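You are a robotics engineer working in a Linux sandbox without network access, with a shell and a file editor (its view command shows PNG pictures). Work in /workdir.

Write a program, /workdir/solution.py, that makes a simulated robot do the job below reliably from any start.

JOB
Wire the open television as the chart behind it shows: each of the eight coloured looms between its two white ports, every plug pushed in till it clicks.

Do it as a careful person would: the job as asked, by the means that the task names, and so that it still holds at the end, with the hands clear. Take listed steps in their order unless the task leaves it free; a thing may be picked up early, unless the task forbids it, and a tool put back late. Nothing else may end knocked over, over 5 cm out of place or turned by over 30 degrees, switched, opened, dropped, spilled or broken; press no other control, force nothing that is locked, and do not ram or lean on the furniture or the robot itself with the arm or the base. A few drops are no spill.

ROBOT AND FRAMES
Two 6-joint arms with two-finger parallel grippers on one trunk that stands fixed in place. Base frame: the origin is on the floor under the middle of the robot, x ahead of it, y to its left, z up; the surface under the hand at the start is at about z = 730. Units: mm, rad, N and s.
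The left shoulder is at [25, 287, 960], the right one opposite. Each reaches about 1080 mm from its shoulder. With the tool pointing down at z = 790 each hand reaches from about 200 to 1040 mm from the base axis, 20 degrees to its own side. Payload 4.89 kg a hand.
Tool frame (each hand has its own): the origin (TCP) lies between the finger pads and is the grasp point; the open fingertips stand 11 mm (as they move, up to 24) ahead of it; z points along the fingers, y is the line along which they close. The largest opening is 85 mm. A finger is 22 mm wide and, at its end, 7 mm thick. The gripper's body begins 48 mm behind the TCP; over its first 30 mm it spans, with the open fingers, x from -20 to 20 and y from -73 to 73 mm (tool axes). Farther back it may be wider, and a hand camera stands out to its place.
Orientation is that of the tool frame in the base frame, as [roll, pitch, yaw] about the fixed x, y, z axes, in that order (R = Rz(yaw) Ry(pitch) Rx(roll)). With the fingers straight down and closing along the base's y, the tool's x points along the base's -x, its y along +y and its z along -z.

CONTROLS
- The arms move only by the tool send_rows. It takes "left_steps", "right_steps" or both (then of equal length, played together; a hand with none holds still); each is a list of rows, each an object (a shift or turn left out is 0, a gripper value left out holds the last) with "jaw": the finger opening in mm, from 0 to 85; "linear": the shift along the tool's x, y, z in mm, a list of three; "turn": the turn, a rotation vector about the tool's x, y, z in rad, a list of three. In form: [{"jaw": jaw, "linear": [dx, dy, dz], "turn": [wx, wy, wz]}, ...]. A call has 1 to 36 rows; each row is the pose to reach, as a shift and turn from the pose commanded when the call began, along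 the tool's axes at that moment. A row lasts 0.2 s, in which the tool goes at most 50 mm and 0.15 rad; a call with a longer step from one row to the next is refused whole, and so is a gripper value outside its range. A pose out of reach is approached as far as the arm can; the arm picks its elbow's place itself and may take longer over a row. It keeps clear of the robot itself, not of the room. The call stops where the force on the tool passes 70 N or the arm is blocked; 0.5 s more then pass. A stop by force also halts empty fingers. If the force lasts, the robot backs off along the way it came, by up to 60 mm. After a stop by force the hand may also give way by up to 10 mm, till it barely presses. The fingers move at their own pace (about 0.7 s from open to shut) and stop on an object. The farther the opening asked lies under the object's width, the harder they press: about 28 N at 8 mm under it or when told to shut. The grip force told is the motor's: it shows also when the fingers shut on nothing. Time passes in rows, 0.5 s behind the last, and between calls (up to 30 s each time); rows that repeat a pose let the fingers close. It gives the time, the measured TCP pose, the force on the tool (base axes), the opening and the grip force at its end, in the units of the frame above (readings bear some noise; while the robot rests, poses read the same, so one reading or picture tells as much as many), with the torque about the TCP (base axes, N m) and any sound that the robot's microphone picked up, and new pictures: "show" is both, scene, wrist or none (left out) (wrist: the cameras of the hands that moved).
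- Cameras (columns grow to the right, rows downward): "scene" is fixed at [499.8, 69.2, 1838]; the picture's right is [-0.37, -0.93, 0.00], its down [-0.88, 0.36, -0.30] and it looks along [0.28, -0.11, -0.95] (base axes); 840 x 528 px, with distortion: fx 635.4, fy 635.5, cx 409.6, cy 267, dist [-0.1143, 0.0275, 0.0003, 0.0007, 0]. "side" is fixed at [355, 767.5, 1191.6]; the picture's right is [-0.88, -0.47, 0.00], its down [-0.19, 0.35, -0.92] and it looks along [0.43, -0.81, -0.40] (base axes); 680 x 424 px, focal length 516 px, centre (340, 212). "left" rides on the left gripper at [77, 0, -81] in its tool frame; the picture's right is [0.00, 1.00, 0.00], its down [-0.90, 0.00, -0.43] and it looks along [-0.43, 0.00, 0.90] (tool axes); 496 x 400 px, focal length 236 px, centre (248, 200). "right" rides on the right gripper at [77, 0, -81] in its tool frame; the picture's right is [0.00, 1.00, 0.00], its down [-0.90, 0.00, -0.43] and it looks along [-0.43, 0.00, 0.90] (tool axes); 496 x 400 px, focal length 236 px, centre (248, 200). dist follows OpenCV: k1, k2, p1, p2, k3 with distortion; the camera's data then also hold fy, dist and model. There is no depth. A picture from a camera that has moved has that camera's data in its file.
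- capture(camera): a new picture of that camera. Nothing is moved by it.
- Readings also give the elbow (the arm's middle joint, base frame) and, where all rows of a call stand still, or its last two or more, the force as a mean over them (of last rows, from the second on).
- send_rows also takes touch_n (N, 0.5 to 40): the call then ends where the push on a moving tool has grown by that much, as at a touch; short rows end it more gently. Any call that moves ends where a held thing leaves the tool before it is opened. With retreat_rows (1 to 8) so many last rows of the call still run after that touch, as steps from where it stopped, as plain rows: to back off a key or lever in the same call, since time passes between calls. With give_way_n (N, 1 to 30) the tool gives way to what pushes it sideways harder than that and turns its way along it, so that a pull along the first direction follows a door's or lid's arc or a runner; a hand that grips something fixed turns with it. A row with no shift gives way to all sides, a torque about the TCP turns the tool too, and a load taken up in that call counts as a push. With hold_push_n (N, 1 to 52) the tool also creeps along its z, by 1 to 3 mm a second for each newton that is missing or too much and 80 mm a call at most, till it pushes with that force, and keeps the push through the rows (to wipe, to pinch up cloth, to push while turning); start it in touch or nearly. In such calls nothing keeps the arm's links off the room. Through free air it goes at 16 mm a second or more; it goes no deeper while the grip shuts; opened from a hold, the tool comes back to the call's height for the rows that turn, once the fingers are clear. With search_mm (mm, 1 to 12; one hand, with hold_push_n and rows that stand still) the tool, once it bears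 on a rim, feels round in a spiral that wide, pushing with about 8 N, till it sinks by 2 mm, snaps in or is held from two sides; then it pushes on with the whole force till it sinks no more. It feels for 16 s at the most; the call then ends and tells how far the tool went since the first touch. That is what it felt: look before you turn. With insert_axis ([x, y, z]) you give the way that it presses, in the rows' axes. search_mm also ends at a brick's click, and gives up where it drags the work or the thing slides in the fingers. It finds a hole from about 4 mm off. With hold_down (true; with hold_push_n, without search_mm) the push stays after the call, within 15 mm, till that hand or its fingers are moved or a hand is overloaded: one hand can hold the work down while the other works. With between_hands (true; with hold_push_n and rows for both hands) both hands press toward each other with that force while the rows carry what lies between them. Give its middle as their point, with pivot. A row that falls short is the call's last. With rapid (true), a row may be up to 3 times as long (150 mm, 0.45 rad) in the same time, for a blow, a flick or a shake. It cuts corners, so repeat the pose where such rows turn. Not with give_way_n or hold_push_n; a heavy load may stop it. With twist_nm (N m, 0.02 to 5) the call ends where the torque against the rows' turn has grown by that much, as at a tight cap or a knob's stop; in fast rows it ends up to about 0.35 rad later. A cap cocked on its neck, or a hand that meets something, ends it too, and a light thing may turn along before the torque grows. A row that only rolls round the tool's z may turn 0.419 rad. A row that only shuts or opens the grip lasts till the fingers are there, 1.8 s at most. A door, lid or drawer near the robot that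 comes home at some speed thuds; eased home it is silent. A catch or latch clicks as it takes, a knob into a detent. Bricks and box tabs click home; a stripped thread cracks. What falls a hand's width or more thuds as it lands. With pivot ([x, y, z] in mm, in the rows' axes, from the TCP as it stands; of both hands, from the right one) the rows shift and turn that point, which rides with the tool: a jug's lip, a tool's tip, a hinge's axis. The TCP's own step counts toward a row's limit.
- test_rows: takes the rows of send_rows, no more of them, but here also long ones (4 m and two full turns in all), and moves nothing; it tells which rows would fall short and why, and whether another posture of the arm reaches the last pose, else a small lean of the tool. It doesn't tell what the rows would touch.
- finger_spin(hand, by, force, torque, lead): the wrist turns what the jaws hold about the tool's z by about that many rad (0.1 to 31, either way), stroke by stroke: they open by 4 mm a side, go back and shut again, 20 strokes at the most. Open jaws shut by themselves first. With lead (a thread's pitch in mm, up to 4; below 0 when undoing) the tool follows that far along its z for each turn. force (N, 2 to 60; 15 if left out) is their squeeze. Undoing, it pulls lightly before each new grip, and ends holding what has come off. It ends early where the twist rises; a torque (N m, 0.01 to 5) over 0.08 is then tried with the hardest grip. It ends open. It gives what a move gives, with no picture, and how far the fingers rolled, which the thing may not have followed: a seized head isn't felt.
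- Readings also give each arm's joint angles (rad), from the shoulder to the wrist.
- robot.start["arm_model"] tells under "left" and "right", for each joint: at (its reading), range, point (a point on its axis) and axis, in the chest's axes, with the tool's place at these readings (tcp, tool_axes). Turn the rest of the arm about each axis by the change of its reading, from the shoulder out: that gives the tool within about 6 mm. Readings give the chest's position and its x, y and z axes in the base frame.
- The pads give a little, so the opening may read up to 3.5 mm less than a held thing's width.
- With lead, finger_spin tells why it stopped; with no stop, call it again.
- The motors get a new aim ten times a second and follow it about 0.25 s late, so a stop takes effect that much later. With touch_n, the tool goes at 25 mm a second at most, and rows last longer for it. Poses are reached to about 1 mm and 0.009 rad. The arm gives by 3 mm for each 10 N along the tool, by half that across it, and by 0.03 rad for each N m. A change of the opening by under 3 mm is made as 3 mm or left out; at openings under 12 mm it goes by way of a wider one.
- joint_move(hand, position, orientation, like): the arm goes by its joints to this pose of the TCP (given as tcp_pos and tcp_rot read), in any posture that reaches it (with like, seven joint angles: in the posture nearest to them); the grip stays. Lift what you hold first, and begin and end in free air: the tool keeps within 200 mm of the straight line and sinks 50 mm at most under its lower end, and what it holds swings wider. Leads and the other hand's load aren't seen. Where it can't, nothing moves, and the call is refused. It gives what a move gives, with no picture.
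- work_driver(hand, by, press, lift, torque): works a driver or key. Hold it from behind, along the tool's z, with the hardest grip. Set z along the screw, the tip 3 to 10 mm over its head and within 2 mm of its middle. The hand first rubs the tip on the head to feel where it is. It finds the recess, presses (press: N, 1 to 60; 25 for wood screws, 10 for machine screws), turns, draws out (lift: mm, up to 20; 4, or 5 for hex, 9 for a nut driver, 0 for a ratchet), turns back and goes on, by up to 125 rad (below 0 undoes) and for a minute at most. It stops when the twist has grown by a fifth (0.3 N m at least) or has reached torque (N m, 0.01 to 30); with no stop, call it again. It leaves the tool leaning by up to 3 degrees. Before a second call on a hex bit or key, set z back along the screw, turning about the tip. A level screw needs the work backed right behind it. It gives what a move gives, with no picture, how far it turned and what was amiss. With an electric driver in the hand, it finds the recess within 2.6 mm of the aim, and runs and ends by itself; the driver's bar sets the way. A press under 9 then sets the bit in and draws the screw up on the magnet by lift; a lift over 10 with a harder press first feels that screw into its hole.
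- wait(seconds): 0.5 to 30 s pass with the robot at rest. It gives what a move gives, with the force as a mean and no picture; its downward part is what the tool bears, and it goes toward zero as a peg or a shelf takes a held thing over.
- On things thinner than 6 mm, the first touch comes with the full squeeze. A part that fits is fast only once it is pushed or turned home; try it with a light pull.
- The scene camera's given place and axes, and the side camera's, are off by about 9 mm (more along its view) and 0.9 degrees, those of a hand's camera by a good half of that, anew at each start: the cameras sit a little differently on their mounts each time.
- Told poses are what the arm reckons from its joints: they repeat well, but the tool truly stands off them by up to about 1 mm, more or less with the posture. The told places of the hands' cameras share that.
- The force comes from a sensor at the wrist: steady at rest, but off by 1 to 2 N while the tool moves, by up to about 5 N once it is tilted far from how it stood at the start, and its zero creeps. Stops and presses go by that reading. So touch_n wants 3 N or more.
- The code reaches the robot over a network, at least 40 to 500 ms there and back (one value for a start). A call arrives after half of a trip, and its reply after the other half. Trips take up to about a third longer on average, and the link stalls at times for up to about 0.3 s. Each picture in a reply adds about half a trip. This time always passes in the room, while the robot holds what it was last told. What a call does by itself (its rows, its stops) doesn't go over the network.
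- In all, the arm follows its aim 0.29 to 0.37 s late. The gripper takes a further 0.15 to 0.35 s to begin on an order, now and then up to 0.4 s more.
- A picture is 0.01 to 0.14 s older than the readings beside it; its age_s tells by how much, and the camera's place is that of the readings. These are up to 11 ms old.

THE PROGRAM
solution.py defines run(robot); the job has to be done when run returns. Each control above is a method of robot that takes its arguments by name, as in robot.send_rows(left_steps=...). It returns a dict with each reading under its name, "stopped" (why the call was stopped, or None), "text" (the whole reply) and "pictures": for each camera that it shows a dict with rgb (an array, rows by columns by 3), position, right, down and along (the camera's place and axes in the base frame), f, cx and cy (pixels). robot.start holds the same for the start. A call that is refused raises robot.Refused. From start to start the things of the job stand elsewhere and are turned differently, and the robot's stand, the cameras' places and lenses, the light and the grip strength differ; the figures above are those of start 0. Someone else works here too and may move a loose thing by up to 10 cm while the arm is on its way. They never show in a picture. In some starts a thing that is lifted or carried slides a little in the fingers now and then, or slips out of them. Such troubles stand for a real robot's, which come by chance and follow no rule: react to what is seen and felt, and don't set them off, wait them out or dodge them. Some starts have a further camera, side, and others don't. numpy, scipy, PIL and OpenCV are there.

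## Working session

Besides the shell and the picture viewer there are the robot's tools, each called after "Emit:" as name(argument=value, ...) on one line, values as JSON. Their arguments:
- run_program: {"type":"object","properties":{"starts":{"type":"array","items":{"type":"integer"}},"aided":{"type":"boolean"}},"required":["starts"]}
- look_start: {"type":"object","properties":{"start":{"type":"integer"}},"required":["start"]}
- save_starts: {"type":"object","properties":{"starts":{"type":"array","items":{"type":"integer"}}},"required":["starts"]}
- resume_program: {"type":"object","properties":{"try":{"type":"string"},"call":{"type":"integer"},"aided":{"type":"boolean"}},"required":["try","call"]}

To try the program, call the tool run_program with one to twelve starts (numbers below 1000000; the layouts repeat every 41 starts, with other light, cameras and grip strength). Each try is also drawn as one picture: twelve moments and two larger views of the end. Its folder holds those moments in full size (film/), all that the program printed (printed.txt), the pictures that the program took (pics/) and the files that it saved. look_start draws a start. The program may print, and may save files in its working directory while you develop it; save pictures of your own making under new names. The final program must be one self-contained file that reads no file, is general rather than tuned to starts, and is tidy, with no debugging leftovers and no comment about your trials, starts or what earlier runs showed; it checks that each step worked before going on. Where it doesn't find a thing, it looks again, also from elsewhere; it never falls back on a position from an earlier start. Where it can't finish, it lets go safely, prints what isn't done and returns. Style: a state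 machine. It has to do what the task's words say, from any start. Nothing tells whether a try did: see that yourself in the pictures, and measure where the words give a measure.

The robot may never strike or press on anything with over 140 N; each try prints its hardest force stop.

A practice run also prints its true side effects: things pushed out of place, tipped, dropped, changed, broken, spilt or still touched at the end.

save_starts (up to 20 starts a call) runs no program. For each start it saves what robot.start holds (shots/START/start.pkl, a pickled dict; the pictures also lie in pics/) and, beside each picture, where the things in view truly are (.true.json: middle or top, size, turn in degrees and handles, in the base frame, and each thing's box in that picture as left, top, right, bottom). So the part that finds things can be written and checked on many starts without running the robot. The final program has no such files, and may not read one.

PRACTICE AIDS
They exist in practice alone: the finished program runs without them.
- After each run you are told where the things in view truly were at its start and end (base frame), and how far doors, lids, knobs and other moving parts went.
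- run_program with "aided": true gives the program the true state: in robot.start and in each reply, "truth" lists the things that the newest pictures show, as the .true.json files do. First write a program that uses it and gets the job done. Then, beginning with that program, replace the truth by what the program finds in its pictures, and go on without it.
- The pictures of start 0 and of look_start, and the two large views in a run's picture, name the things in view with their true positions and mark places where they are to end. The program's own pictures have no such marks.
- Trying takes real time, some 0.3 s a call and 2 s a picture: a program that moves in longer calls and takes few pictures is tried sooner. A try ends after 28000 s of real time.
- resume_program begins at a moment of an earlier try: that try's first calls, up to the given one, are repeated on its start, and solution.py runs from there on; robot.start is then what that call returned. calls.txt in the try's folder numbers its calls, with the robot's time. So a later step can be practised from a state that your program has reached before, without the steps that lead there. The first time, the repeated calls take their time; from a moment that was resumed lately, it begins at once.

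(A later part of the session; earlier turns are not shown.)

```bash
cd /workdir/dev; cat parts/p0.py parts/p1.py parts/p2.py
```

```text
"""Wire the open television: eight coloured looms, sixteen plugs.

The hand cameras are calibrated against the television itself.  From then on
a state machine surveys the looms, plans one plug at a time, picks it up,
carries it to its port and pushes it in till it clicks.

Lengths are in mm, angles in rad, forces in N.  A frame is a 4 x 4 matrix.
Unless a name says otherwise, places are given in the television's frame: its
origin is on the floor under the set's middle, x points at the chart, y left.
"""
import itertools
from collections import Counter
from copy import copy
from dataclasses import dataclass, field
from enum import Enum, auto
from functools import lru_cache, partial

import cv2
import numpy as np
from numpy.linalg import inv, norm
from scipy import ndimage, sparse
from scipy.optimize import least_squares
from scipy.sparse.csgraph import dijkstra
from scipy.spatial.distance import cdist
from scipy.spatial.transform import Rotation

# ---------------------------------------------------------------- geometry

UP = np.array([0.0, 0.0, 1.0])
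FINGERS_DOWN = np.diag([-1.0, 1.0, -1.0])


def frame(position=(0, 0, 0), yaw=0.0, pitch=0.0, roll=0.0):
    result = np.eye(4)
    result[:3, :3] = Rotation.from_euler("ZYX", [yaw, pitch, roll]).as_matrix()
    result[:3, 3] = position
    return result


def nudge(step):
    """The frame for a shift and a rotation vector, six numbers in all."""
    result = frame(step[:3])
    result[:3, :3] = Rotation.from_rotvec(step[3:]).as_matrix()
    return result


def difference(start, end):
    """The nudge, along the axes of one frame, that leads to another."""
    step = inv(start) @ end
    return np.r_[step[:3, 3], Rotation.from_matrix(step[:3, :3]).as_rotvec()]


def apply(transform, points):
    return np.asarray(points) @ transform[:3, :3].T + transform[:3, 3]


def shifted(transform, shift):
    result = transform.copy()
    result[:3, 3] += shift
    return result


def heading(angle):
    return np.array([np.cos(angle), np.sin(angle), 0.0])


def yaw_of(transform):
    return np.arctan2(transform[1, 0], transform[0, 0])


def pitch_of(transform):
    return -np.arcsin(np.clip(transform[2, 0], -1, 1))


def roll_of(transform):
    """The roll of a thing that is the same upside down."""
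    return wrap(2 * np.arctan2(transform[2, 1], transform[2, 2])) / 2


def bearing_of(vector):
    return np.arctan2(vector[1], vector[0])


def distance(one, other):
    """How far two frames lie apart, seen from above."""
    return norm(one[:2, 3] - other[:2, 3])


def wrap(angle):
    return (angle + np.pi) % (2 * np.pi) - np.pi


def tool_frame(position, yaw=0.0, lean=0.0, roll=0.0):
    """Fingers down.  The camera looks toward yaw; a lean points them there."""
    result = frame(position, yaw, -lean, roll)
    result[:3, :3] = result[:3, :3] @ FINGERS_DOWN
    return result


def box_corners(xs, ys, zs):
    return np.array(list(itertools.product(xs, ys, zs)), float)


# ------------------------------------------------------- the things at hand

BENCH, PAN, BOARD, PORT_AXIS, PORT_TOP = 730.0, 760.0, 768.0, 773.6, 779.0
PORT_DEPTH = 10.3

# A plug's frame: origin in its middle, x toward its nose, z across its faces.
PLUG_REAR, PLUG_SHOULDER, PLUG_NOSE = -12.5, 5.5, 12.5
PLUG_HALF, NOSE_HALF = 5.0, 2.8
CORD = 4.0

LEFTWARD, RIGHTWARD, AWAY, TOWARD = np.pi / 2, -np.pi / 2, 0.0, np.pi


@dataclass(frozen=True)
class Port:
    """The middle of a port's mouth and the way in which its plug goes in."""
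    name: str
    x: float
    y: float
    inward: float

    def seat(self, short_by=0.0):
        """The frame of a plug that is home, or that far short of it."""
        back = (PLUG_SHOULDER + short_by) * heading(self.inward)
        return frame(np.array([self.x, self.y, PORT_AXIS]) - back, self.inward)


@dataclass(frozen=True)
class Loom:
    """The span lies between the middles of the two plugs."""
    name: str
    colour: tuple
    width: float
    pins: int
    span: float
    ports: tuple


# The wiring that the chart shows, in the order in which it is best done.
LOOMS = (
    Loom("green", (45, 114, 62), 12.5, 3, 265,
         (Port("SPK L", -97, 96, TOWARD), Port("MAIN", 9, -104.3, AWAY))),
    Loom("purple", (85, 53, 110), 12.5, 3, 170,
         (Port("KEYS", -97, -176.1, TOWARD), Port("MAIN", 9, -194.1, AWAY))),
    Loom("brown", (111, 74, 52), 17, 4, 168,
         (Port("SWITCH", -97, 187.1, TOWARD), Port("POWER", 9, 150, AWAY))),
    Loom("yellow", (148, 122, 20), 12.5, 3, 170,
         (Port("SPK R", -97, -96.3, TOWARD), Port("MAIN", 9, -149.1, AWAY))),
    Loom("pink", (210, 122, 157), 17, 4, 188,
         (Port("LIGHT", -97, 40.2, TOWARD), Port("POWER", 25, 85, LEFTWARD))),
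    Loom("red", (168, 52, 48), 22, 5, 188,
         (Port("POWER", 107, 85, LEFTWARD), Port("MAIN", 107, -75, RIGHTWARD))),
    Loom("orange", (172, 94, 34), 17, 4, 188,
         (Port("POWER", 65, 85, LEFTWARD), Port("MAIN", 69, -75, RIGHTWARD))),
    Loom("blue", (42, 66, 135), 22, 5, 188,
         (Port("PANEL", -97, -37.2, TOWARD), Port("MAIN", 31, -75, RIGHTWARD))),
)

# Rectangles as x from, x to, y from, y to.
CASE, PAN_AREA = (-139, 139, -226, 226), (-132, 132, -219, 219)
BOARDS = {
    "POWER": (9, 127, 85, 212), "MAIN": (9, 127, -212, -75),
    "SWITCH": (-127, -97, 162, 212), "SPK L": (-127, -97, 81, 153),
    "LIGHT": (-127, -97, 7.8, 72), "PANEL": (-127, -97, -70, -4.2),
    "SPK R": (-127, -97, -153, -81), "KEYS": (-127, -97, -211.8, -162.2),
}
# Brackets, the chart's foot and the parts on the boards, with their heights.
FITTINGS = (
    ((-155, -139, 138, 202), 756), ((-155, -139, -202, -138), 756),
    ((139, 170, -222, 222), 756),
    ((32, 124, 110, 208), 800), ((62, 104, -182, -140), 786),
    ((76, 127, -212, -185), 782), ((-127, -97, 108, 153), 784),
    ((-127, -97, -153, -108), 784),
)
CHART_FOOT, CHART_SLOPE, CHART_HALF, CHART_TOP = 160.0, 0.28, 222.0, 1040.0
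BENCH_AREA = (-190, 258, -575, 575)
BACK_WALL, RIGHT_WALL = (258, 900, -900, 900), (-900, 900, -900, -585)
DOOR = (-900, -226, -900, -562)


def within(rectangle, x, y, margin=0.0):
    x0, x1, y0, y1 = rectangle
    return ((x > x0 - margin) & (x < x1 + margin)
            & (y > y0 - margin) & (y < y1 + margin))


def solids():
    """The boxes that stand on the bench or the pan, each as a rectangle and
    the heights of its foot and its top."""
    for rectangle in BOARDS.values():
        yield rectangle, BOARD - 2, BOARD
    for rectangle, top in FITTINGS:
        yield rectangle, BOARD if top > PAN else BENCH, top
    for loom in LOOMS:
        half = loom.width / 2 + 1.3
        for port in loom.ports:
            corners = apply(frame((port.x, port.y, 0), port.inward),
                            [(0, -half, 0), (PORT_DEPTH, half, 0)])
            yield np.sort(corners, axis=0).T[:2].ravel(), BOARD, PORT_TOP


SOLIDS = tuple(solids())


def floor_height(x, y):
    return np.where(within(CASE, x, y), PAN, BENCH)


# ------------------------------------------------------------------- hands

JAW_OPEN, EMPTY_JAW = 85.0, 0.2
WRIST_TURN_LIMIT = 2.98
WRIST_RADIUS = 64.0
SOUNDS = ("snap", "pop")


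def fingertip(jaw):
    """How far the fingertips stand ahead of the TCP."""
    return float(np.interp(jaw, [22, 30, 40, 50, 60, 85],
                           [24, 23.5, 22.4, 20.8, 18.7, 11]))


def finger_pieces(jaw):
    """Both fingers as convex sets of corners in the tool's frame."""
    inner, tip = jaw / 2, fingertip(jaw)
    sections = ((tip, 11, inner, inner + 8),
                (tip - 9, 11, inner, inner + 12.5),
                (tip - 21, 11, inner, inner + 15.5),
                (tip - 36, 12, inner, inner + 19),
                (tip - 46, 16, inner, inner + 29),
                (-62, 20, inner * 0.6, max(inner + 29, 62)))
    for side in (-1, 1):
        rings = [box_corners((-half, half), (side * near, side * far), (z,))
                 for z, half, near, far in sections]
        for lower, upper in zip(rings, rings[1:]):
            yield np.vstack([lower, upper])


def sample(image, pixels, blend=cv2.INTER_LINEAR):
    """An image's values at a grid of pixels; zero outside it."""
    return cv2.remap(image, np.float32(pixels), None, blend)


@dataclass
class View:
    """A picture from a hand's camera."""
    hand: "Hand"
    rgb: np.ndarray
    lens: tuple
    tool_in_base: np.ndarray
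    jaw: float
    correction: np.ndarray = field(default_factory=lambda: np.eye(4))

    def __post_init__(self):
        """Mask what the fingers leave in sight."""
        self.clear = np.zeros(self.rgb.shape[:2], np.uint8)
        self.clear[2:-2, 2:-2] = 255
        for piece in finger_pieces(self.jaw):
            self.paint(self.clear, apply(inv(self.hand.mount), piece), 0)

    @property
    def tool(self):
        return self.hand.base_to_tv @ self.tool_in_base @ self.correction

    @property
    def camera(self):
        return self.tool @ self.hand.mount

    def pixels(self, points_in_camera):
        """Column and row, with the first pixel's middle at 0, 0."""
        f, cx, cy = self.lens
        depth = np.maximum(points_in_camera[..., 2:], 1.0)
        return f * points_in_camera[..., :2] / depth + (cx - 0.5, cy - 0.5)

    def project(self, points):
        return self.pixels(apply(inv(self.camera), points))

    def locate(self, column, row, height):
        """The points at this height that these pixels show."""
        f, cx, cy = self.lens
        camera = self.camera
        rays = np.stack(np.broadcast_arrays(column + 0.5 - cx, row + 0.5 - cy, f),
                        axis=-1) @ camera[:3, :3].T
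        lengths = (height - camera[2, 3]) / np.minimum(rays[..., 2], -1.0)
        return camera[:3, 3] + rays * lengths[..., None]

    def scale(self, points):
        """Pixels to the millimetre."""
        depth = apply(inv(self.camera), points)[..., 2]
        return self.lens[0] / np.maximum(depth, 1.0)

    def paint(self, image, corners, value):
        """Fill the outline of a convex body given in the camera's frame."""
        ahead = corners[:, 2] > 5
        cuts = [a + (b - a) * (5 - a[2]) / (b[2] - a[2])
                for a in corners[ahead] for b in corners[~ahead]]
        if ahead.any():
            outline = self.pixels(np.vstack([corners[ahead], *cuts]))
            cv2.fillConvexPoly(image, cv2.convexHull(np.int32(outline * 8)),
                               value, shift=3)

    def cover(self, corners):
        """Mark what a convex body hides as out of sight."""
        self.paint(self.clear, apply(inv(self.camera), corners), 0)

    def read(self, image, points, blend=cv2.INTER_LINEAR):
        """What an image of this view holds where the points appear."""
        spots = self.project(points)
        if spots.ndim == 3:
            return sample(image, spots, blend)
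        return sample(image, spots[None], blend)[0]

    def shows(self, points):
        return self.read(self.clear, points) > 250


class Hand:
    """One arm with its gripper and camera."""

    def __init__(self, robot, side):
        self.robot, self.side = robot, side
        self.sign = 1 if side == "left" else -1
        self.base_to_tv = np.eye(4)
        self.surroundings = None
        self.gain = np.ones(3, np.float32)
        self.heard = set()
        self.note(robot.start)
        picture = robot.start["pictures"][side]
        camera = frame(picture["position"])
        axes = [picture[name] for name in ("right", "down", "along")]
        camera[:3, :3] = Rotation.from_matrix(np.transpose(axes)).as_matrix()
        self.mount = self.told_mount = inv(self.tool_in_base) @ camera
        self.measure_links(robot.start)

    def measure_links(self, start):
        model = start["arm_model"][self.side]
        points, across = np.array(model["point"]), np.array(model["axis"][1])
        flat = points - np.outer(points @ across, across)
        self.shoulder = points[0] + start["chest position"]
        self.arm_length = norm(flat[3] - flat[1]) + norm(flat[4] - flat[3])
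        self.wrist_offset = abs((points[6] - points[0]) @ across)
        to_tcp = np.array(model["tcp"]) - points[5]
        self.wrist_length = abs(to_tcp @ model["axis"][5])
        self.hand_length = abs(to_tcp @ model["axis"][6])

    def note(self, reply):
        roll, pitch, yaw = reply[self.side + "_tcp_rot"]
        self.tool_in_base = frame(reply[self.side + "_tcp_pos"], yaw, pitch, roll)
        self.jaw = reply[self.side + "_gripper_width"]
        self.force = self.base_to_tv[:3, :3] @ reply[self.side + "_contact_force"]
        self.stopped = reply["stopped"]
        self.heard |= {sound for sound in SOUNDS if sound in str(reply.get("heard"))}

    @property
    def tool(self):
        return self.base_to_tv @ self.tool_in_base

    def posture(self, tool):
        """For a tool frame: the reach to spare, the bearing of the arm's
        plane, the turn of the last joint and the middles of the wrist's
        three housings."""
        shoulder = apply(self.base_to_tv, self.shoulder)
        wrist = tool[:3, 3] - self.hand_length * tool[:3, 2] - shoulder
        sine = min(1.0, self.wrist_offset / np.hypot(wrist[0], wrist[1]))
        bearing = np.arctan2(wrist[1], wrist[0]) + self.sign * np.arcsin(sine)
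        across = heading(bearing + np.pi / 2)
        link = np.cross(tool[:3, 2], across)
        link /= norm(link)
        inner = wrist - self.wrist_length * link
        forearm_end = inner + self.sign * self.wrist_offset * across
        turn = np.arctan2(link @ -tool[:3, 1], link @ -tool[:3, 0])
        return (self.arm_length - norm(forearm_end), bearing, turn,
                shoulder + [wrist, inner, forearm_end])

    def reaches(self, tool, spare=4.0):
        slack, _, turn, _ = self.posture(tool)
        return slack >= spare and abs(turn) < WRIST_TURN_LIMIT

    def within_reach(self, tool):
        """The tool frame, drawn toward the shoulder as far as need be."""
        for _ in range(3):
            slack, bearing, _, _ = self.posture(tool)
            if slack < 2:
                tool = shifted(tool, (slack - 2) * heading(bearing))
        return tool

    def eased(self, tool):
        """The tool frame, tilted toward the shoulder and away from the wall
        as far as the arm needs."""
        def tilted(tool, axis, enough):
            for tilt in np.arange(0, 0.61, 0.05):
                result = tool.copy()
                result[:3, :3] = (Rotation.from_rotvec(tilt * heading(axis)).as_matrix()
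                                  @ tool[:3, :3])
                if enough(*self.posture(result)):
                    break
            return result

        edge = RIGHT_WALL[3] + WRIST_RADIUS + 4
        tool = tilted(tool, self.posture(tool)[1] - np.pi / 2,
                      lambda slack, bearing, turn, wrist: slack > 10)
        return tilted(tool, TOWARD,
                      lambda slack, bearing, turn, wrist: wrist[:, 1].min() > edge)

    def coordinates(self, tool):
        """Position, yaw, lean and roll; the yaw counts the wrist's turns."""
        _, bearing, turn, _ = self.posture(tool)
        upright = Rotation.from_matrix(tool[:3, :3] @ FINGERS_DOWN)
        yaw, pitch, roll = upright.as_euler("ZYX")
        yaw = bearing + turn + wrap(yaw - bearing - turn)
        return np.r_[tool[:3, 3], yaw, -pitch, roll]

    def path(self, waypoints, step=42.0):
        """The tool frames of the rows that lead through the waypoints."""
        stations = [self.coordinates(tool) for tool in waypoints]
        for start, end in zip(stations, stations[1:]):
            change = end - start
            count = max(norm(change[:3]) / step, norm(change[3:]) / 0.135, 1)
            for share in np.linspace(0, 1, int(np.ceil(count)) + 1)[1:]:
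                now = start + share * change
                yield self.within_reach(tool_frame(now[:3], *now[3:]))

    def paced(self, tools):
        """Divide the rows near obstacles, and where the arm is so nearly
        straight that its elbow would have to move fast."""
        tools = [self.tool, *tools]
        gaps = [max(0.0, self.surroundings.gap(self, tool, self.jaw)) if self.surroundings
                else np.inf for tool in tools]
        bends = np.sqrt([8 * max(0.0, self.posture(tool)[0]) / self.arm_length for tool in tools])
        for i, (before, after) in enumerate(zip(tools, tools[1:])):
            change = difference(before, after)
            size = max(norm(change[:3]), 310 * norm(change[3:]))
            longest = 14 + min(*gaps[i:i + 2], 30)
            parts = max(size / longest, abs(bends[i + 1] - bends[i]) / 0.15, 1)
            for share in np.linspace(0, 1, int(np.ceil(parts)) + 1)[1:]:
                yield before @ nudge(share * change)

    def move(self, *waypoints, step=42.0, jaw=None, hold=0, **options):
        """Go through the waypoints; False if the robot stopped on the way."""
        pending = list(self.paced(self.path([self.tool, *waypoints], step)))
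        pending += [pending[-1]] * hold
        while pending:
            rows = []
            while pending and len(rows) < 36:
                change = difference(self.tool, pending[0])
                if rows and norm(change[3:]) > 2.9:
                    break
                pending.pop(0)
                rows.append({"linear": change[:3].tolist(),
                             "turn": change[3:].tolist()})
            if jaw is not None:
                rows[0]["jaw"] = float(jaw)
            if not self.send(rows, **options):
                return False
        return True

    def send(self, rows, **options):
        self.note(self.robot.send_rows(**{self.side + "_steps": rows}, **options))
        return not self.stopped

    def set_jaw(self, jaw):
        self.send([{"jaw": float(jaw)}] * 4)

    def look(self):
        picture = self.robot.capture(camera=self.side)["pictures"][self.side]
        return View(self, np.float32(picture["rgb"]),
                    (picture["f"], picture["cx"], picture["cy"]),
                    self.tool_in_base, self.jaw)
```

```bash
cd /workdir/dev; cat parts/p7.py parts/p8.py
```

```text
# --------------------------------------------------------------- obstacles

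@lru_cache(maxsize=None)
def gripper_spheres(jaw):
    """Middles and radii: points on the fingers, balls for body and camera."""
    weights = [(np.outer((1 - u, u), np.outer((1 - v, v), (1 - w, w)))).ravel()
               for u in (0, 0.5) for v, w in ((0, 0), (1, 0), *[(i / 4, 1) for i in range(5)])]
    points = np.vstack([np.array(weights) @ piece for piece in finger_pieces(jaw)])
    balls = np.array([(0, 0, -95, 42), (0, 0, -135, 46), (0, 0, -180, 46),
                      (82, 0, -92, 34), (50, 0, -125, 28)], float)
    return np.vstack([points, balls[:, :3]]), np.r_[np.zeros(len(points)), balls[:, 3]]


def fixed_boxes():
    """The room and the set as boxes, each a frame and its half sizes.  The
    floors are sunk a little, since the fingertips work right above them."""
    x0, x1, y0, y1 = CASE
    rim = [((x0, PAN_AREA[0], y0, y1), BENCH, PAN), ((PAN_AREA[1], x1, y0, y1), BENCH, PAN),
           ((x0, x1, y0, PAN_AREA[2]), BENCH, PAN), ((x0, x1, PAN_AREA[3], y1), BENCH, PAN)]
    room = [(BENCH_AREA, 0, BENCH - 6), (CASE, BENCH, PAN - 6),
            *[(wall, 0, 2500) for wall in (BACK_WALL, RIGHT_WALL, DOOR)]]
    for (x0, x1, y0, y1), foot, top in (*SOLIDS, *rim, *room):
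        low, high = np.array([x0, y0, foot]), np.array([x1, y1, top])
        yield frame((low + high) / 2), (high - low) / 2
    chart = frame((CHART_FOOT, 0, BENCH), pitch=np.arctan(CHART_SLOPE))
    yield chart @ frame((40, 0, 165)), np.array([40, CHART_HALF + 3, 165])


class Obstacles:
    """All that a hand has to keep clear of."""

    def __init__(self, layout, apart_from=None):
        plugs = [(loom, seat) for loom in LOOMS for seat in layout.seats(loom)]
        plugs += [(plug.loom, plug.frame) for plug in layout.plugs if plug is not apart_from]
        boxes = [*fixed_boxes(), *[(place, (PLUG_NOSE, loom.width / 2, PLUG_HALF))
                                   for loom, place in plugs]]
        self.inverses = inv(np.array([place for place, _ in boxes]))
        self.halves = np.array([half for _, half in boxes], float)

    def gap(self, hand, tool, jaw):
        """How near the hand and the wrist come to anything."""
        middles, radii = gripper_spheres(round(jaw))
        middles = np.vstack([apply(tool, middles), hand.posture(tool)[3]])
        local = self.inverses[:, :3, :3] @ middles.T + self.inverses[:, :3, 3:]
        outside = np.maximum(np.abs(local) - self.halves[..., None], 0)
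        gaps = np.sqrt((outside ** 2).sum(axis=1).min(axis=0))
        return (gaps - np.r_[radii, [WRIST_RADIUS] * 3]).min()

    def cost(self, hand, tool, jaw):
        """Nothing where the hand has room; infinite where it cannot be."""
        if not hand.reaches(tool):
            return np.inf
        gap = self.gap(hand, tool, jaw)
        return np.inf if gap < 0.4 else 0.5 * max(0.0, 3 - gap)

    def passes(self, hand, waypoints, jaw, gap=0.2):
        return all(self.gap(hand, tool, jaw) >= gap for tool in hand.path(waypoints, 25))


# ------------------------------------------------------------------- grips

# Leans of the hand against a plug, with what they cost, and its rolls.
LEANS = {0: 0, 0.17: 0.25, -0.17: 0.2, 0.33: 0.8, -0.33: 0.6, 0.52: 1.5, -0.52: 1.3,
         0.72: 1.7, -0.68: 2.6, 0.92: 2.6}
ROLLS = (0, 0.1, -0.1, 0.2, -0.2, 0.35, -0.35, 0.5, -0.5, 0.65, -0.65, 0.8, -0.8)
FACES_COST, ENDS_COST = 5.0, 1.5
TIP_GAP = 1.0
RELEASE_PLAY = 6.0
PLAYS = {13: 0, 8: 0.4, 5.5: 1}


@dataclass(eq=False)
class Grip:
    """How a hand takes a piece of a loom: a plug by its sides or by its
    ends, or a spot on the cord."""
    hand: Hand
    loom: Loom
    plug: Plug | None
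    piece: np.ndarray
    tool: np.ndarray
    jaw: float
    cost: float
    by_ends: bool = False

    def __post_init__(self):
        self.take(self.tool)

    def take(self, tool):
        """Note where the piece sits in the tool.  The pads bring the sides
        of a plug in line with themselves."""
        self.held = inv(tool) @ self.piece
        if self.by_sides:
            self.held = centred(self.held)

    @property
    def by_sides(self):
        return self.plug is not None and not self.by_ends

    @property
    def width(self):
        if self.by_ends:
            return PLUG_NOSE - PLUG_REAR
        return self.loom.width if self.plug else CORD

    def holds(self):
        """Whether the opening of the shut fingers fits the piece."""
        if self.by_sides:
            return -0.9 < self.hand.jaw - self.width < 2
        return EMPTY_JAW < self.hand.jaw < self.width + 3

    def carrying(self, piece):
        """The tool's frame when the piece is at this one."""
        return piece @ inv(self.held)


def centred(held):
    """A plug's frame in the tool, once it lies flat between the pads."""
    across = np.array([0, np.sign(held[1, 1]), 0])
    along = held[:3, 0] * (1, 0, 1) / np.hypot(held[0, 0], held[2, 0])
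    result = frame(held[:3, 3] * (1, 0, 1))
    result[:3, :3] = np.transpose([along, across, np.cross(along, across)])
    return result


def along_pads(tool):
    """The steepest way up that runs along the pads."""
    way = UP - tool[2, 1] * tool[:3, 1]
    return way / norm(way)


def tip_corners(jaw):
    return box_corners((-11, 11), (-jaw / 2 - 8, jaw / 2 + 8), (fingertip(jaw),))


def leaning(yaw, lean, roll, camera_ahead):
    """A tool frame whose fingers lean toward yaw, the camera on either side."""
    tool = tool_frame((0, 0, 0), yaw, lean, roll)
    return tool @ frame(yaw=np.pi) if camera_ahead else tool


@lru_cache(maxsize=None)
def finger_place(loom, lean, camera_ahead, lift):
    """The tool in a plug's frame: the tips lift above its underside, and as
    far forward as leaves the port free."""
    tool = leaning(0, lean, 0, camera_ahead)
    tip = fingertip(loom.width)
    x, z = np.mgrid[-11:11.1:1.0, tip - 30:tip + 0.1:1.0]
    face = apply(tool, np.dstack([x, 0 * x, z]).reshape(-1, 3))
    rise = lift - PLUG_HALF - face[:, 2].min()
    front = face[face[:, 2] + rise < PORT_TOP - PORT_AXIS + 2, 0].max()
    return shifted(tool, (PLUG_SHOULDER - 3.2 - front, 0, rise))


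def bite(plug, tool):
    """The share of a plug's sides that the pads cover, on the poorer side."""
    half = plug.loom.width / 2
    sides = np.stack(np.meshgrid(np.arange(PLUG_REAR + 1, PLUG_SHOULDER, 2), (-half, half),
                                 np.arange(0.5 - PLUG_HALF, PLUG_HALF), indexing="ij"), -1)
    x, _, z = np.moveaxis(apply(inv(tool) @ plug.frame, sides), -1, 0)
    return ((np.abs(x) < 11) & (z < fingertip(2 * half))).mean(axis=(0, 2)).min()


def over_floor(tool, jaws, floor):
    """The tool, raised so that the fingertips stay above a height."""
    lowest = min(apply(tool, tip_corners(jaw))[:, 2].min() for jaw in jaws)
    return shifted(tool, max(0.0, floor - lowest) * UP)


def cords_in_reach(layout, loom, tool, jaw, piece):
    """How many points of cords lie where the fingers come down and shut."""
    count = 0
    for other, cord in layout.cords.items():
        if other is loom:
            cord = cord[norm(cord - piece[:3, 3], axis=1) > 36]
        local = apply(inv(tool), cord)
        count += np.sum((np.abs(local[:, 0]) < 14) & (np.abs(local[:, 1]) < jaw / 2 + 10)
                        & (local[:, 2] < fingertip(jaw) + 7))
    return count


def plug_grips(layout, plug, hands):
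    """The ways to take a plug by its sides, or by its faces if it is tipped."""
    loom, obstacles = plug.loom, Obstacles(layout, plug)
    place = frame(plug.frame[:3, 3], yaw_of(plug.frame), pitch_of(plug.frame))
    floor, tilt = floor_height(*place[:2, 3]), roll_of(plug.frame)
    rolls = [(roll, 3 * abs(roll) + 12 * max(0.0, abs(tilt - roll) - 0.1), True)
             for roll in ROLLS if abs(tilt - roll) < 0.4]
    if abs(tilt) > 0.6:
        rolls.append((0, FACES_COST, False))
    for hand, lean, ahead in itertools.product(hands, LEANS, (False, True)):
        best = None
        for (roll, cost, by_sides), play in itertools.product(rolls, PLAYS):
            cost, jaw = cost + LEANS[lean] + PLAYS[play], loom.width + play
            if best and best.cost <= cost:
                continue
            rolled, lift = place @ frame(roll=roll), -round(8 * abs(lean))
            deep = rolled @ finger_place(loom, lean, ahead, lift)
            tool = over_floor(deep, (jaw, loom.width), floor + (0 if roll else TIP_GAP))
            if cords_in_reach(layout, loom, tool, jaw, place):
                tool = over_floor(tool, (jaw,), floor + CORD + 0.6)
                cost += 0.4
            lift = round(lift + (tool - deep)[2, 3], 1)
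            if lift > 12:
                continue
            tool = rolled @ finger_place(loom, lean, ahead, lift)
            if not hand.reaches(tool, -30):
                break
            if by_sides:
                cost += np.interp(bite(plug, tool), (0.1, 0.25, 0.5), (9, 1, 0), left=np.inf)
            cost += obstacles.cost(hand, tool, jaw)
            if cost < (best.cost if best else np.inf):
                best = Grip(hand, loom, plug, place, tool, jaw, cost)
        if best:
            yield best


def end_grips(layout, plug, hands):
    """The ways to take a plug by nose and rear, for one that lies against
    something.  The fingertips stay above its cord."""
    obstacles, place = Obstacles(layout, plug), frame(plug.frame[:3, 3], yaw_of(plug.frame))
    jaw = PLUG_NOSE - PLUG_REAR + 9
    for hand, ahead in itertools.product(hands, (False, True)):
        grips = []
        for lean, aside in itertools.product((0, 0.12, -0.12), (0, 4, -4, 7, -7)):
            tool = place @ shifted(leaning(np.pi / 2, lean, 0, ahead), (0, aside, 0))
            tool = over_floor(tool, (jaw,), place[2, 3] + 0.5 - 6 * abs(lean))
            cost = (ENDS_COST + 4 * abs(lean) + 0.1 * abs(aside) + obstacles.cost(hand, tool, jaw)
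                    + 3 * bool(cords_in_reach(layout, plug.loom, tool, jaw, place)))
            if np.isfinite(cost):
                grips.append(Grip(hand, plug.loom, plug, place, tool, jaw, cost, by_ends=True))
        yield from sorted(grips, key=lambda grip: grip.cost)[:1]


def cord_grips(layout, loom, hands):
    """The ways to take a cord, if need be at a slant, near a loose end."""
    cord, obstacles = layout.cords.get(loom, ()), Obstacles(layout)
    spots = [(index, 1) for index in range(len(cord) - 14, 24, -8)]
    if not layout.seats(loom):
        spots = spots[:6] + [(index, -1) for index in range(14, min(60, len(cord) - 6), 8)]
    for (index, way), hand in itertools.product(spots, hands):
        shown = layout.labels[layout.cells(cord[index - 4:index + 5])]
        if np.mean(shown == LOOMS.index(loom)) < 0.5:
            continue
        piece = frame(cord[index], bearing_of(way * (cord[index + 5] - cord[index - 5])))
        remote = CELL * (len(cord) - index if way > 0 else index)
        grips = []
        for lean, skew, ahead in itertools.product(
                (0, 0.3, -0.3, 0.55, -0.55, 0.8, -0.8), (0, 0.4, -0.4, 0.75, -0.75), (False, True)):
            cost = 0.015 * remote + 2 * abs(lean) + 2 * abs(skew)
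            if grips and cost > min(grip.cost for grip in grips):
                continue
            jaw = 13 + (22 if lean else 30) * abs(skew)
            tool = leaning(yaw_of(piece) + skew, lean, 0, ahead)
            corners = apply(tool, tip_corners(CORD))
            lowest = corners[corners[:, 2] < corners[:, 2].min() + 0.1].mean(axis=0)
            tool = shifted(tool, cord[index] - lowest + (0.3 - CORD / 2) * UP)
            cost += obstacles.cost(hand, tool, jaw)
            if np.isfinite(cost):
                cost += 3 * bool(cords_in_reach(layout, loom, tool, jaw, piece))
                grips.append(Grip(hand, loom, None, piece, tool, jaw, cost))
        yield from sorted(grips, key=lambda grip: grip.cost)[:2]


# ---------------------------------------------------------------- planning

HOVER_SHORT, HOVER_HEIGHT = 12.0, 14.0
OVER_PLUGS, OVER_PARTS = 794.0, 816.0
HANG_BEHIND, LAY_DRAG = 80.0, 28.0
STRIP = -45.0
SHIFT_COST, TRANSFER_COST, NO_PROSPECT = 5.0, 3.0, 6.0


@dataclass
class Leg:
    """A stretch of a route, as frames of the piece that is held.  While the
    loom hangs free, the hand may tilt and turn as its arm needs."""
    frames: list
    hanging: bool = False


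@dataclass
class Plan:
    """Carry a piece to a port, or, without a port, put it down elsewhere."""
    grip: Grip
    legs: list
    port: Port | None
    cost: float

    def tools(self, leg):
        hand = self.grip.hand
        return [hand.eased(self.grip.carrying(piece)) for piece in leg.frames]


def hover(port):
    return shifted(port.seat(HOVER_SHORT), HOVER_HEIGHT * UP)


def at_height(piece, height):
    return frame((*piece[:2, 3], height), yaw_of(piece))


def sweep(start, goal, turn):
    """Frames from start to goal that turn by the given angle."""
    return [frame(start[:3, 3] + share * (goal - start)[:3, 3], yaw_of(start) + share * turn)
            for share in np.linspace(0, 1, int(abs(turn) / 0.7) + 2)]


def bending(anchor, piece):
    """The angle through which a cord turns from a seated plug to a piece."""
    chord = bearing_of((piece - anchor)[:2, 3] + 15 * heading(yaw_of(anchor))[:2])
    return wrap(chord - yaw_of(anchor) - np.pi) + wrap(yaw_of(piece) - chord)


def shortfall(distances, wanted):
    return float(np.maximum(1 - np.asarray(distances) / wanted, 0).max())


class Planner:
    """Finds the cheapest next step for one loom."""

    def __init__(self, layout, loom, hands, failures=()):
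        self.layout, self.loom, self.hands, self.failures = layout, loom, hands, failures
        self.anchor = next(iter(layout.seats(loom)), None)
        self.covers = list(layout.covers(loom).values())
        self.room, self.cord_room = layout.room(loom)
        self.obstacles = Obstacles(layout)
        self.lays_for, self.hardness, self.prospect = (
            lru_cache(None)(method) for method in (self.lays_for, self.hardness, self.prospect))

    def best(self, shifts_done=0, like=None):
        """With like, only grips by that grip's hand and near its piece count."""
        def usable(grips):
            grips = [grip for grip in grips if not like or distance(grip.piece, like.piece) < 30]
            for grip in grips:
                grip.cost += self.drawback(grip)
            return grips

        layout, plugs = self.layout, self.layout.loose(self.loom)
        hands = [like.hand] if like else self.hands
        grips = usable(grip for plug in plugs for grip in plug_grips(layout, plug, hands))
        plan = self.first_feasible(self.insertions(grips))
        surcharge = 2.0 * shifts_done
        if plan is None or plan.cost > TRANSFER_COST + surcharge:
            plan = self.first_feasible(self.transfers(grips, TRANSFER_COST + surcharge), plan)
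        if plan is None or plan.cost > SHIFT_COST + surcharge:
            grips += usable(grip for plug in plugs for grip in end_grips(layout, plug, hands))
            grips += usable(cord_grips(layout, self.loom, hands))
            plan = self.first_feasible(self.shifts(grips, SHIFT_COST + surcharge), plan)
        return plan

    def drawback(self, grip):
        """The cost of a grip that failed before, or that would draw most of
        the loom through under another."""
        failed = sum(0.6 + (norm(difference(old.tool, grip.tool) * (1, 1, 1, 60, 60, 60)) < 8)
                     for old in self.failures
                     if old.loom is grip.loom and distance(old.piece, grip.piece) < 15)
        under = sum(1 - min(1, norm((point - grip.piece[:3, 3])[:2]) / self.loom.span)
                    for point in self.covers)
        return 2.0 * failed + 2.5 * under

    def first_feasible(self, options, rival=None):
        """Options are a cost, a grip, a port and a function for the legs."""
        for cost, grip, port, legs in sorted(options, key=lambda option: option[0])[:400]:
            if cost >= (rival.cost if rival else np.inf):
                break
            plan = Plan(grip, legs(), port, cost)
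            if self.feasible(plan):
                return plan
        return rival

    def feasible(self, plan):
        """Whether the arm can follow without unwinding or meeting anything."""
        grip, hand = plan.grip, plan.grip.hand
        tools = [shifted(grip.tool, 10 * UP)]
        for leg in plan.legs:
            for tool in plan.tools(leg):
                turn = hand.coordinates(tool)[3] - hand.coordinates(tools[-1])[3]
                if not hand.reaches(tool, -70 if leg.hanging else 0):
                    return False
                if abs(turn) > 2.2 and not leg.hanging:
                    return False
                tools.append(tool)
        return Obstacles(self.layout, grip.plug).passes(hand, tools, grip.width)

    def insertions(self, grips):
        for grip, port in itertools.product(grips, self.layout.open_ports(self.loom)):
            places = port.seat(1.5), port.seat(HOVER_SHORT)
            cost = grip.cost + max(self.obstacles.cost(grip.hand, grip.carrying(place),
                                                       grip.width + RELEASE_PLAY)
                                   for place in places)
            if not grip.hand.reaches(grip.carrying(hover(port))) or cost == np.inf:
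                continue
            if norm(difference(port.seat(2), grip.piece)[:3] / (4.5, 2, 2)) < 1:
                yield cost - 2, grip, port, list
            elif self.anchor is not None:
                turn = bending(self.anchor, port.seat()) - bending(self.anchor, grip.piece)
                for extra, height, loop in ((0, OVER_PLUGS, 0), (0.2, OVER_PARTS, 0),
                                            (4, OVER_PARTS, -2 * np.pi * np.sign(turn))):
                    yield (cost + extra, grip, port,
                           partial(self.lead, grip, hover(port), turn + loop, height))
            else:
                cost += 2.5 * (max(map(self.hardness, self.loom.ports)) - self.hardness(port))
                for extra, end in self.lays_for(port):
                    yield cost + extra, grip, port, partial(self.lay, grip, end, hover(port))

    def hardness(self, port):
        """The cost of the easiest grip that serves a port.  The harder port
        is best done first, while the loom is free to lie anywhere."""
        def serves(hand, lean, ahead):
            tool = port.seat(1.5) @ finger_place(self.loom, lean, ahead, 0)
            return self.obstacles.cost(hand, tool, self.loom.width + RELEASE_PLAY) < np.inf

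        return min((LEANS[lean] for hand, lean, ahead
                    in itertools.product(self.hands, LEANS, (False, True))
                    if serves(hand, lean, ahead)), default=0)

    def prospect(self, x, y, yaw):
        """What it would cost to plug in the second plug from this place."""
        plug = Plug(self.loom, frame((x, y, floor_height(x, y) + PLUG_HALF), yaw), 1.0)
        planner = Planner(self.layout.supposing(plug), self.loom, self.hands)
        grips = list(plug_grips(planner.layout, plug, self.hands))
        plan = planner.first_feasible(planner.insertions(grips))
        return min(plan.cost, NO_PROSPECT - 1) if plan else NO_PROSPECT

    def transfers(self, grips, cost):
        """Lay a free loom on the pan, where either hand can take it."""
        if self.anchor is not None:
            return
        for x, y, yaw in itertools.product((-60, -35), np.arange(-180, 181, 30),
                                           (LEFTWARD, RIGHTWARD)):
            goal = frame((x, y, PAN + PLUG_HALF + 1), yaw)
            extra = (self.landing_cost(goal, 0.97 * self.loom.span)
                     + self.resting_cost(goal) + 0.002 * abs(y))
            for grip in grips if extra < 3 else ():
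                if grip.hand.reaches(grip.carrying(goal)):
                    legs = partial(self.lay, grip, shifted(goal, 15 * UP), goal)
                    yield cost + extra + grip.cost, grip, None, legs

    def shifts(self, grips, cost):
        """Draw a piece a short way, to where its plug will lie free."""
        for grip in sorted(grips, key=lambda grip: grip.cost)[:8]:
            for extra, goal in self.resting_places(grip, grip.piece, (35, 60, 90, 120))[:12]:
                turn = wrap(yaw_of(goal) - yaw_of(grip.piece))
                height = max(grip.piece[2, 3], goal[2, 3]) + 22
                yield cost + extra + grip.cost, grip, None, partial(self.lead, grip, goal, turn, height)

    def resting_places(self, grip, start, ways):
        """Where a held piece could be put down, with costs, cheapest first."""
        places = []
        ends = [inv(grip.piece) @ plug.frame for plug in self.layout.loose(self.loom)]
        end = min(ends, key=lambda end: norm(end[:2, 3]), default=frame((30, 0, 0)))
        if grip.plug or norm(end[:2, 3]) > 0.6 * self.loom.span:
            end = np.eye(4)
        rest = (PLUG_HALF if grip.plug else CORD / 2) + 1.5
        for way, angle, turn in itertools.product(ways, np.arange(0, 6.2, 0.52),
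                                                  (0, 0.6, -0.6, 1.2, -1.2)):
            x, y, _ = start[:3, 3] + way * heading(angle)
            goal = frame((x, y, floor_height(x, y) + rest), yaw_of(start) + turn)
            backward = max(0.0, -np.cos(angle - yaw_of(start)))
            cost = (self.resting_cost(goal @ end) + 0.5 * self.resting_cost(goal) + 0.8 * abs(turn)
                    + way * (0.004 + 0.02 * backward) + 2 * (goal[2, 3] < start[2, 3] - 25))
            if self.anchor is not None:
                if not 0.3 < distance(goal @ end, self.anchor) / self.loom.span < 0.85:
                    continue
                port, = self.layout.open_ports(self.loom)
                cost += 0.6 * abs(bending(self.anchor, port.seat()) - bending(self.anchor, goal))
            if self.room[self.layout.cells(goal[:3, 3])] > 12:
                places.append((cost, goal))
        places.sort(key=lambda place: place[0])
        return self.looking_ahead(places, end) if self.anchor is not None else places

    def looking_ahead(self, places, end):
        """Add to the costs of resting places that of going on from there."""
        weighed, least = [], np.inf
        for rank, (cost, goal) in enumerate(places):
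            if rank < 25 and cost < least:
                plug = goal @ end
                cost += self.prospect(*np.round(plug[:2, 3]), round(yaw_of(plug), 1))
                least = min(least, cost)
            else:
                cost += NO_PROSPECT
            weighed.append((cost, goal))
        return sorted(weighed, key=lambda place: place[0])

    def resting_cost(self, plug):
        """How badly a plug would lie here for being taken up again."""
        x, y, _ = plug[:3, 3]
        cells = self.layout.cells(apply(plug, [(-12, 0, 0), (4, 0, 0)]))
        half = self.loom.width / 2
        remote = 0 if within(PAN_AREA, x, y) else max(0, abs(y) - 350) + max(0, x - 60)
        return (5 * shortfall(self.room[cells], half + 25) + 0.03 * remote
                + 2.5 * shortfall(self.cord_room[cells], half + 12))

    def landing_cost(self, end, length, turn=0.0):
        """How well a loom lands that is laid in a line behind this frame, if
        its far plug comes to rest that far behind.  A turn of the near plug
        swings the far one aside."""
        def behind(length, aside=0.0):
            return end @ frame((-length, aside, 0))

        touch = behind(0.97 * self.loom.span + LAY_DRAG)
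        if not within(PAN_AREA, *touch[:2, 3], -5):
            return np.inf
        line = self.layout.cells([behind(way)[:3, 3] for way in np.arange(30, length, 8)])
        near_plug = self.layout.cells([behind(length - way, 8 * turn)[:3, 3]
                                       for way in (25, 35, 45)])
        landings = [behind(length + along, 12 * turn - 3 + aside) @ frame(yaw=np.pi + turn / 4)
                    for along in (-5, 5) for aside in (-6, 6)]
        return (max(map(self.resting_cost, landings))
                + 5 * shortfall(self.room[self.layout.cells(touch[:3, 3])], 20)
                + 1.5 * shortfall(self.room[line], 8)
                + 0.8 * shortfall(self.cord_room[near_plug], 6))

    def lays_for(self, port):
        """The best frames at which to end laying a loom toward a port.  The
        turn into the port bends the cord, which draws the far plug nearer."""
        options, span = [], self.loom.span
        for turn, short, beyond in itertools.product(
                np.arange(-1.75, 1.76, 0.07), (24, 36, 48), (0, 25)):
            end = frame(port.seat(short)[:3, 3] + 22 * UP, port.inward + turn)
            end = end @ frame((beyond, 0, 0))
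            x, y, _ = apply(inv(end), port.seat()[:3, 3])
            chord = span * (1 - 0.075 * turn ** 2)
            length = min(np.sqrt(chord ** 2 - y ** 2) - x, span)
            cost = 0.25 * abs(turn) + 0.008 * (short - 24) + 0.02 * beyond
            options.append((cost + self.landing_cost(end, length, turn), end))
        return sorted(options, key=lambda option: option[0])[:8]

    def lead(self, grip, goal, turn, height):
        """A low route for an end whose loom stays on the floor."""
        across = sweep(at_height(grip.piece, height), at_height(goal, height), turn)
        return [Leg([shifted(grip.piece, 12 * UP), *across, goal])]

    def lay(self, grip, end, goal):
        """Peel the loom off the floor, carry it hanging over the strip, and
        lay it down in a line behind the end frame."""
        span, start = self.loom.span, grip.piece
        drop = span - 28
        others = [plug for plug in self.layout.loose(self.loom) if plug is not grip.plug]
        tail = (others[0].frame if others else start @ frame((-span, 0, 0)))[:3, 3]
        stretch = norm((start[:3, 3] - tail)[:2])
        way = heading(bearing_of(start[:3, 3] - tail))

        def arc(foot, way, yaw, length, share):
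            reach = length - (length - HANG_BEHIND) * share ** 2
            return frame(foot + reach * way + drop * share * UP, yaw)

        lift = [shifted(start, 12 * UP)]
        lift += [arc(tail, way, yaw_of(start), max(stretch, HANG_BEHIND), share)
                 for share in (0.35, 0.7, 1)]
        foot = end @ frame((-0.97 * span - LAY_DRAG, 0, 0))
        foot = at_height(foot, PAN + PLUG_HALF)[:3, 3]
        down = [arc(foot, end[:3, 0], yaw_of(end), 0.97 * span + LAY_DRAG, share)
                for share in (1.1, 0.85, 0.6, 0.35)]
        height = OVER_PARTS + drop
        hub = frame((STRIP, np.clip(start[1, 3], -230, 230), height), yaw_of(start))
        travel = [at_height(lift[-1], height), hub, at_height(down[0], height)]
        turn = wrap(yaw_of(goal) - yaw_of(end))
        finish = sweep(end, at_height(goal, end[2, 3]), turn) + [goal]
        return [Leg(lift, True), Leg(travel, True), Leg(down + finish)]
```

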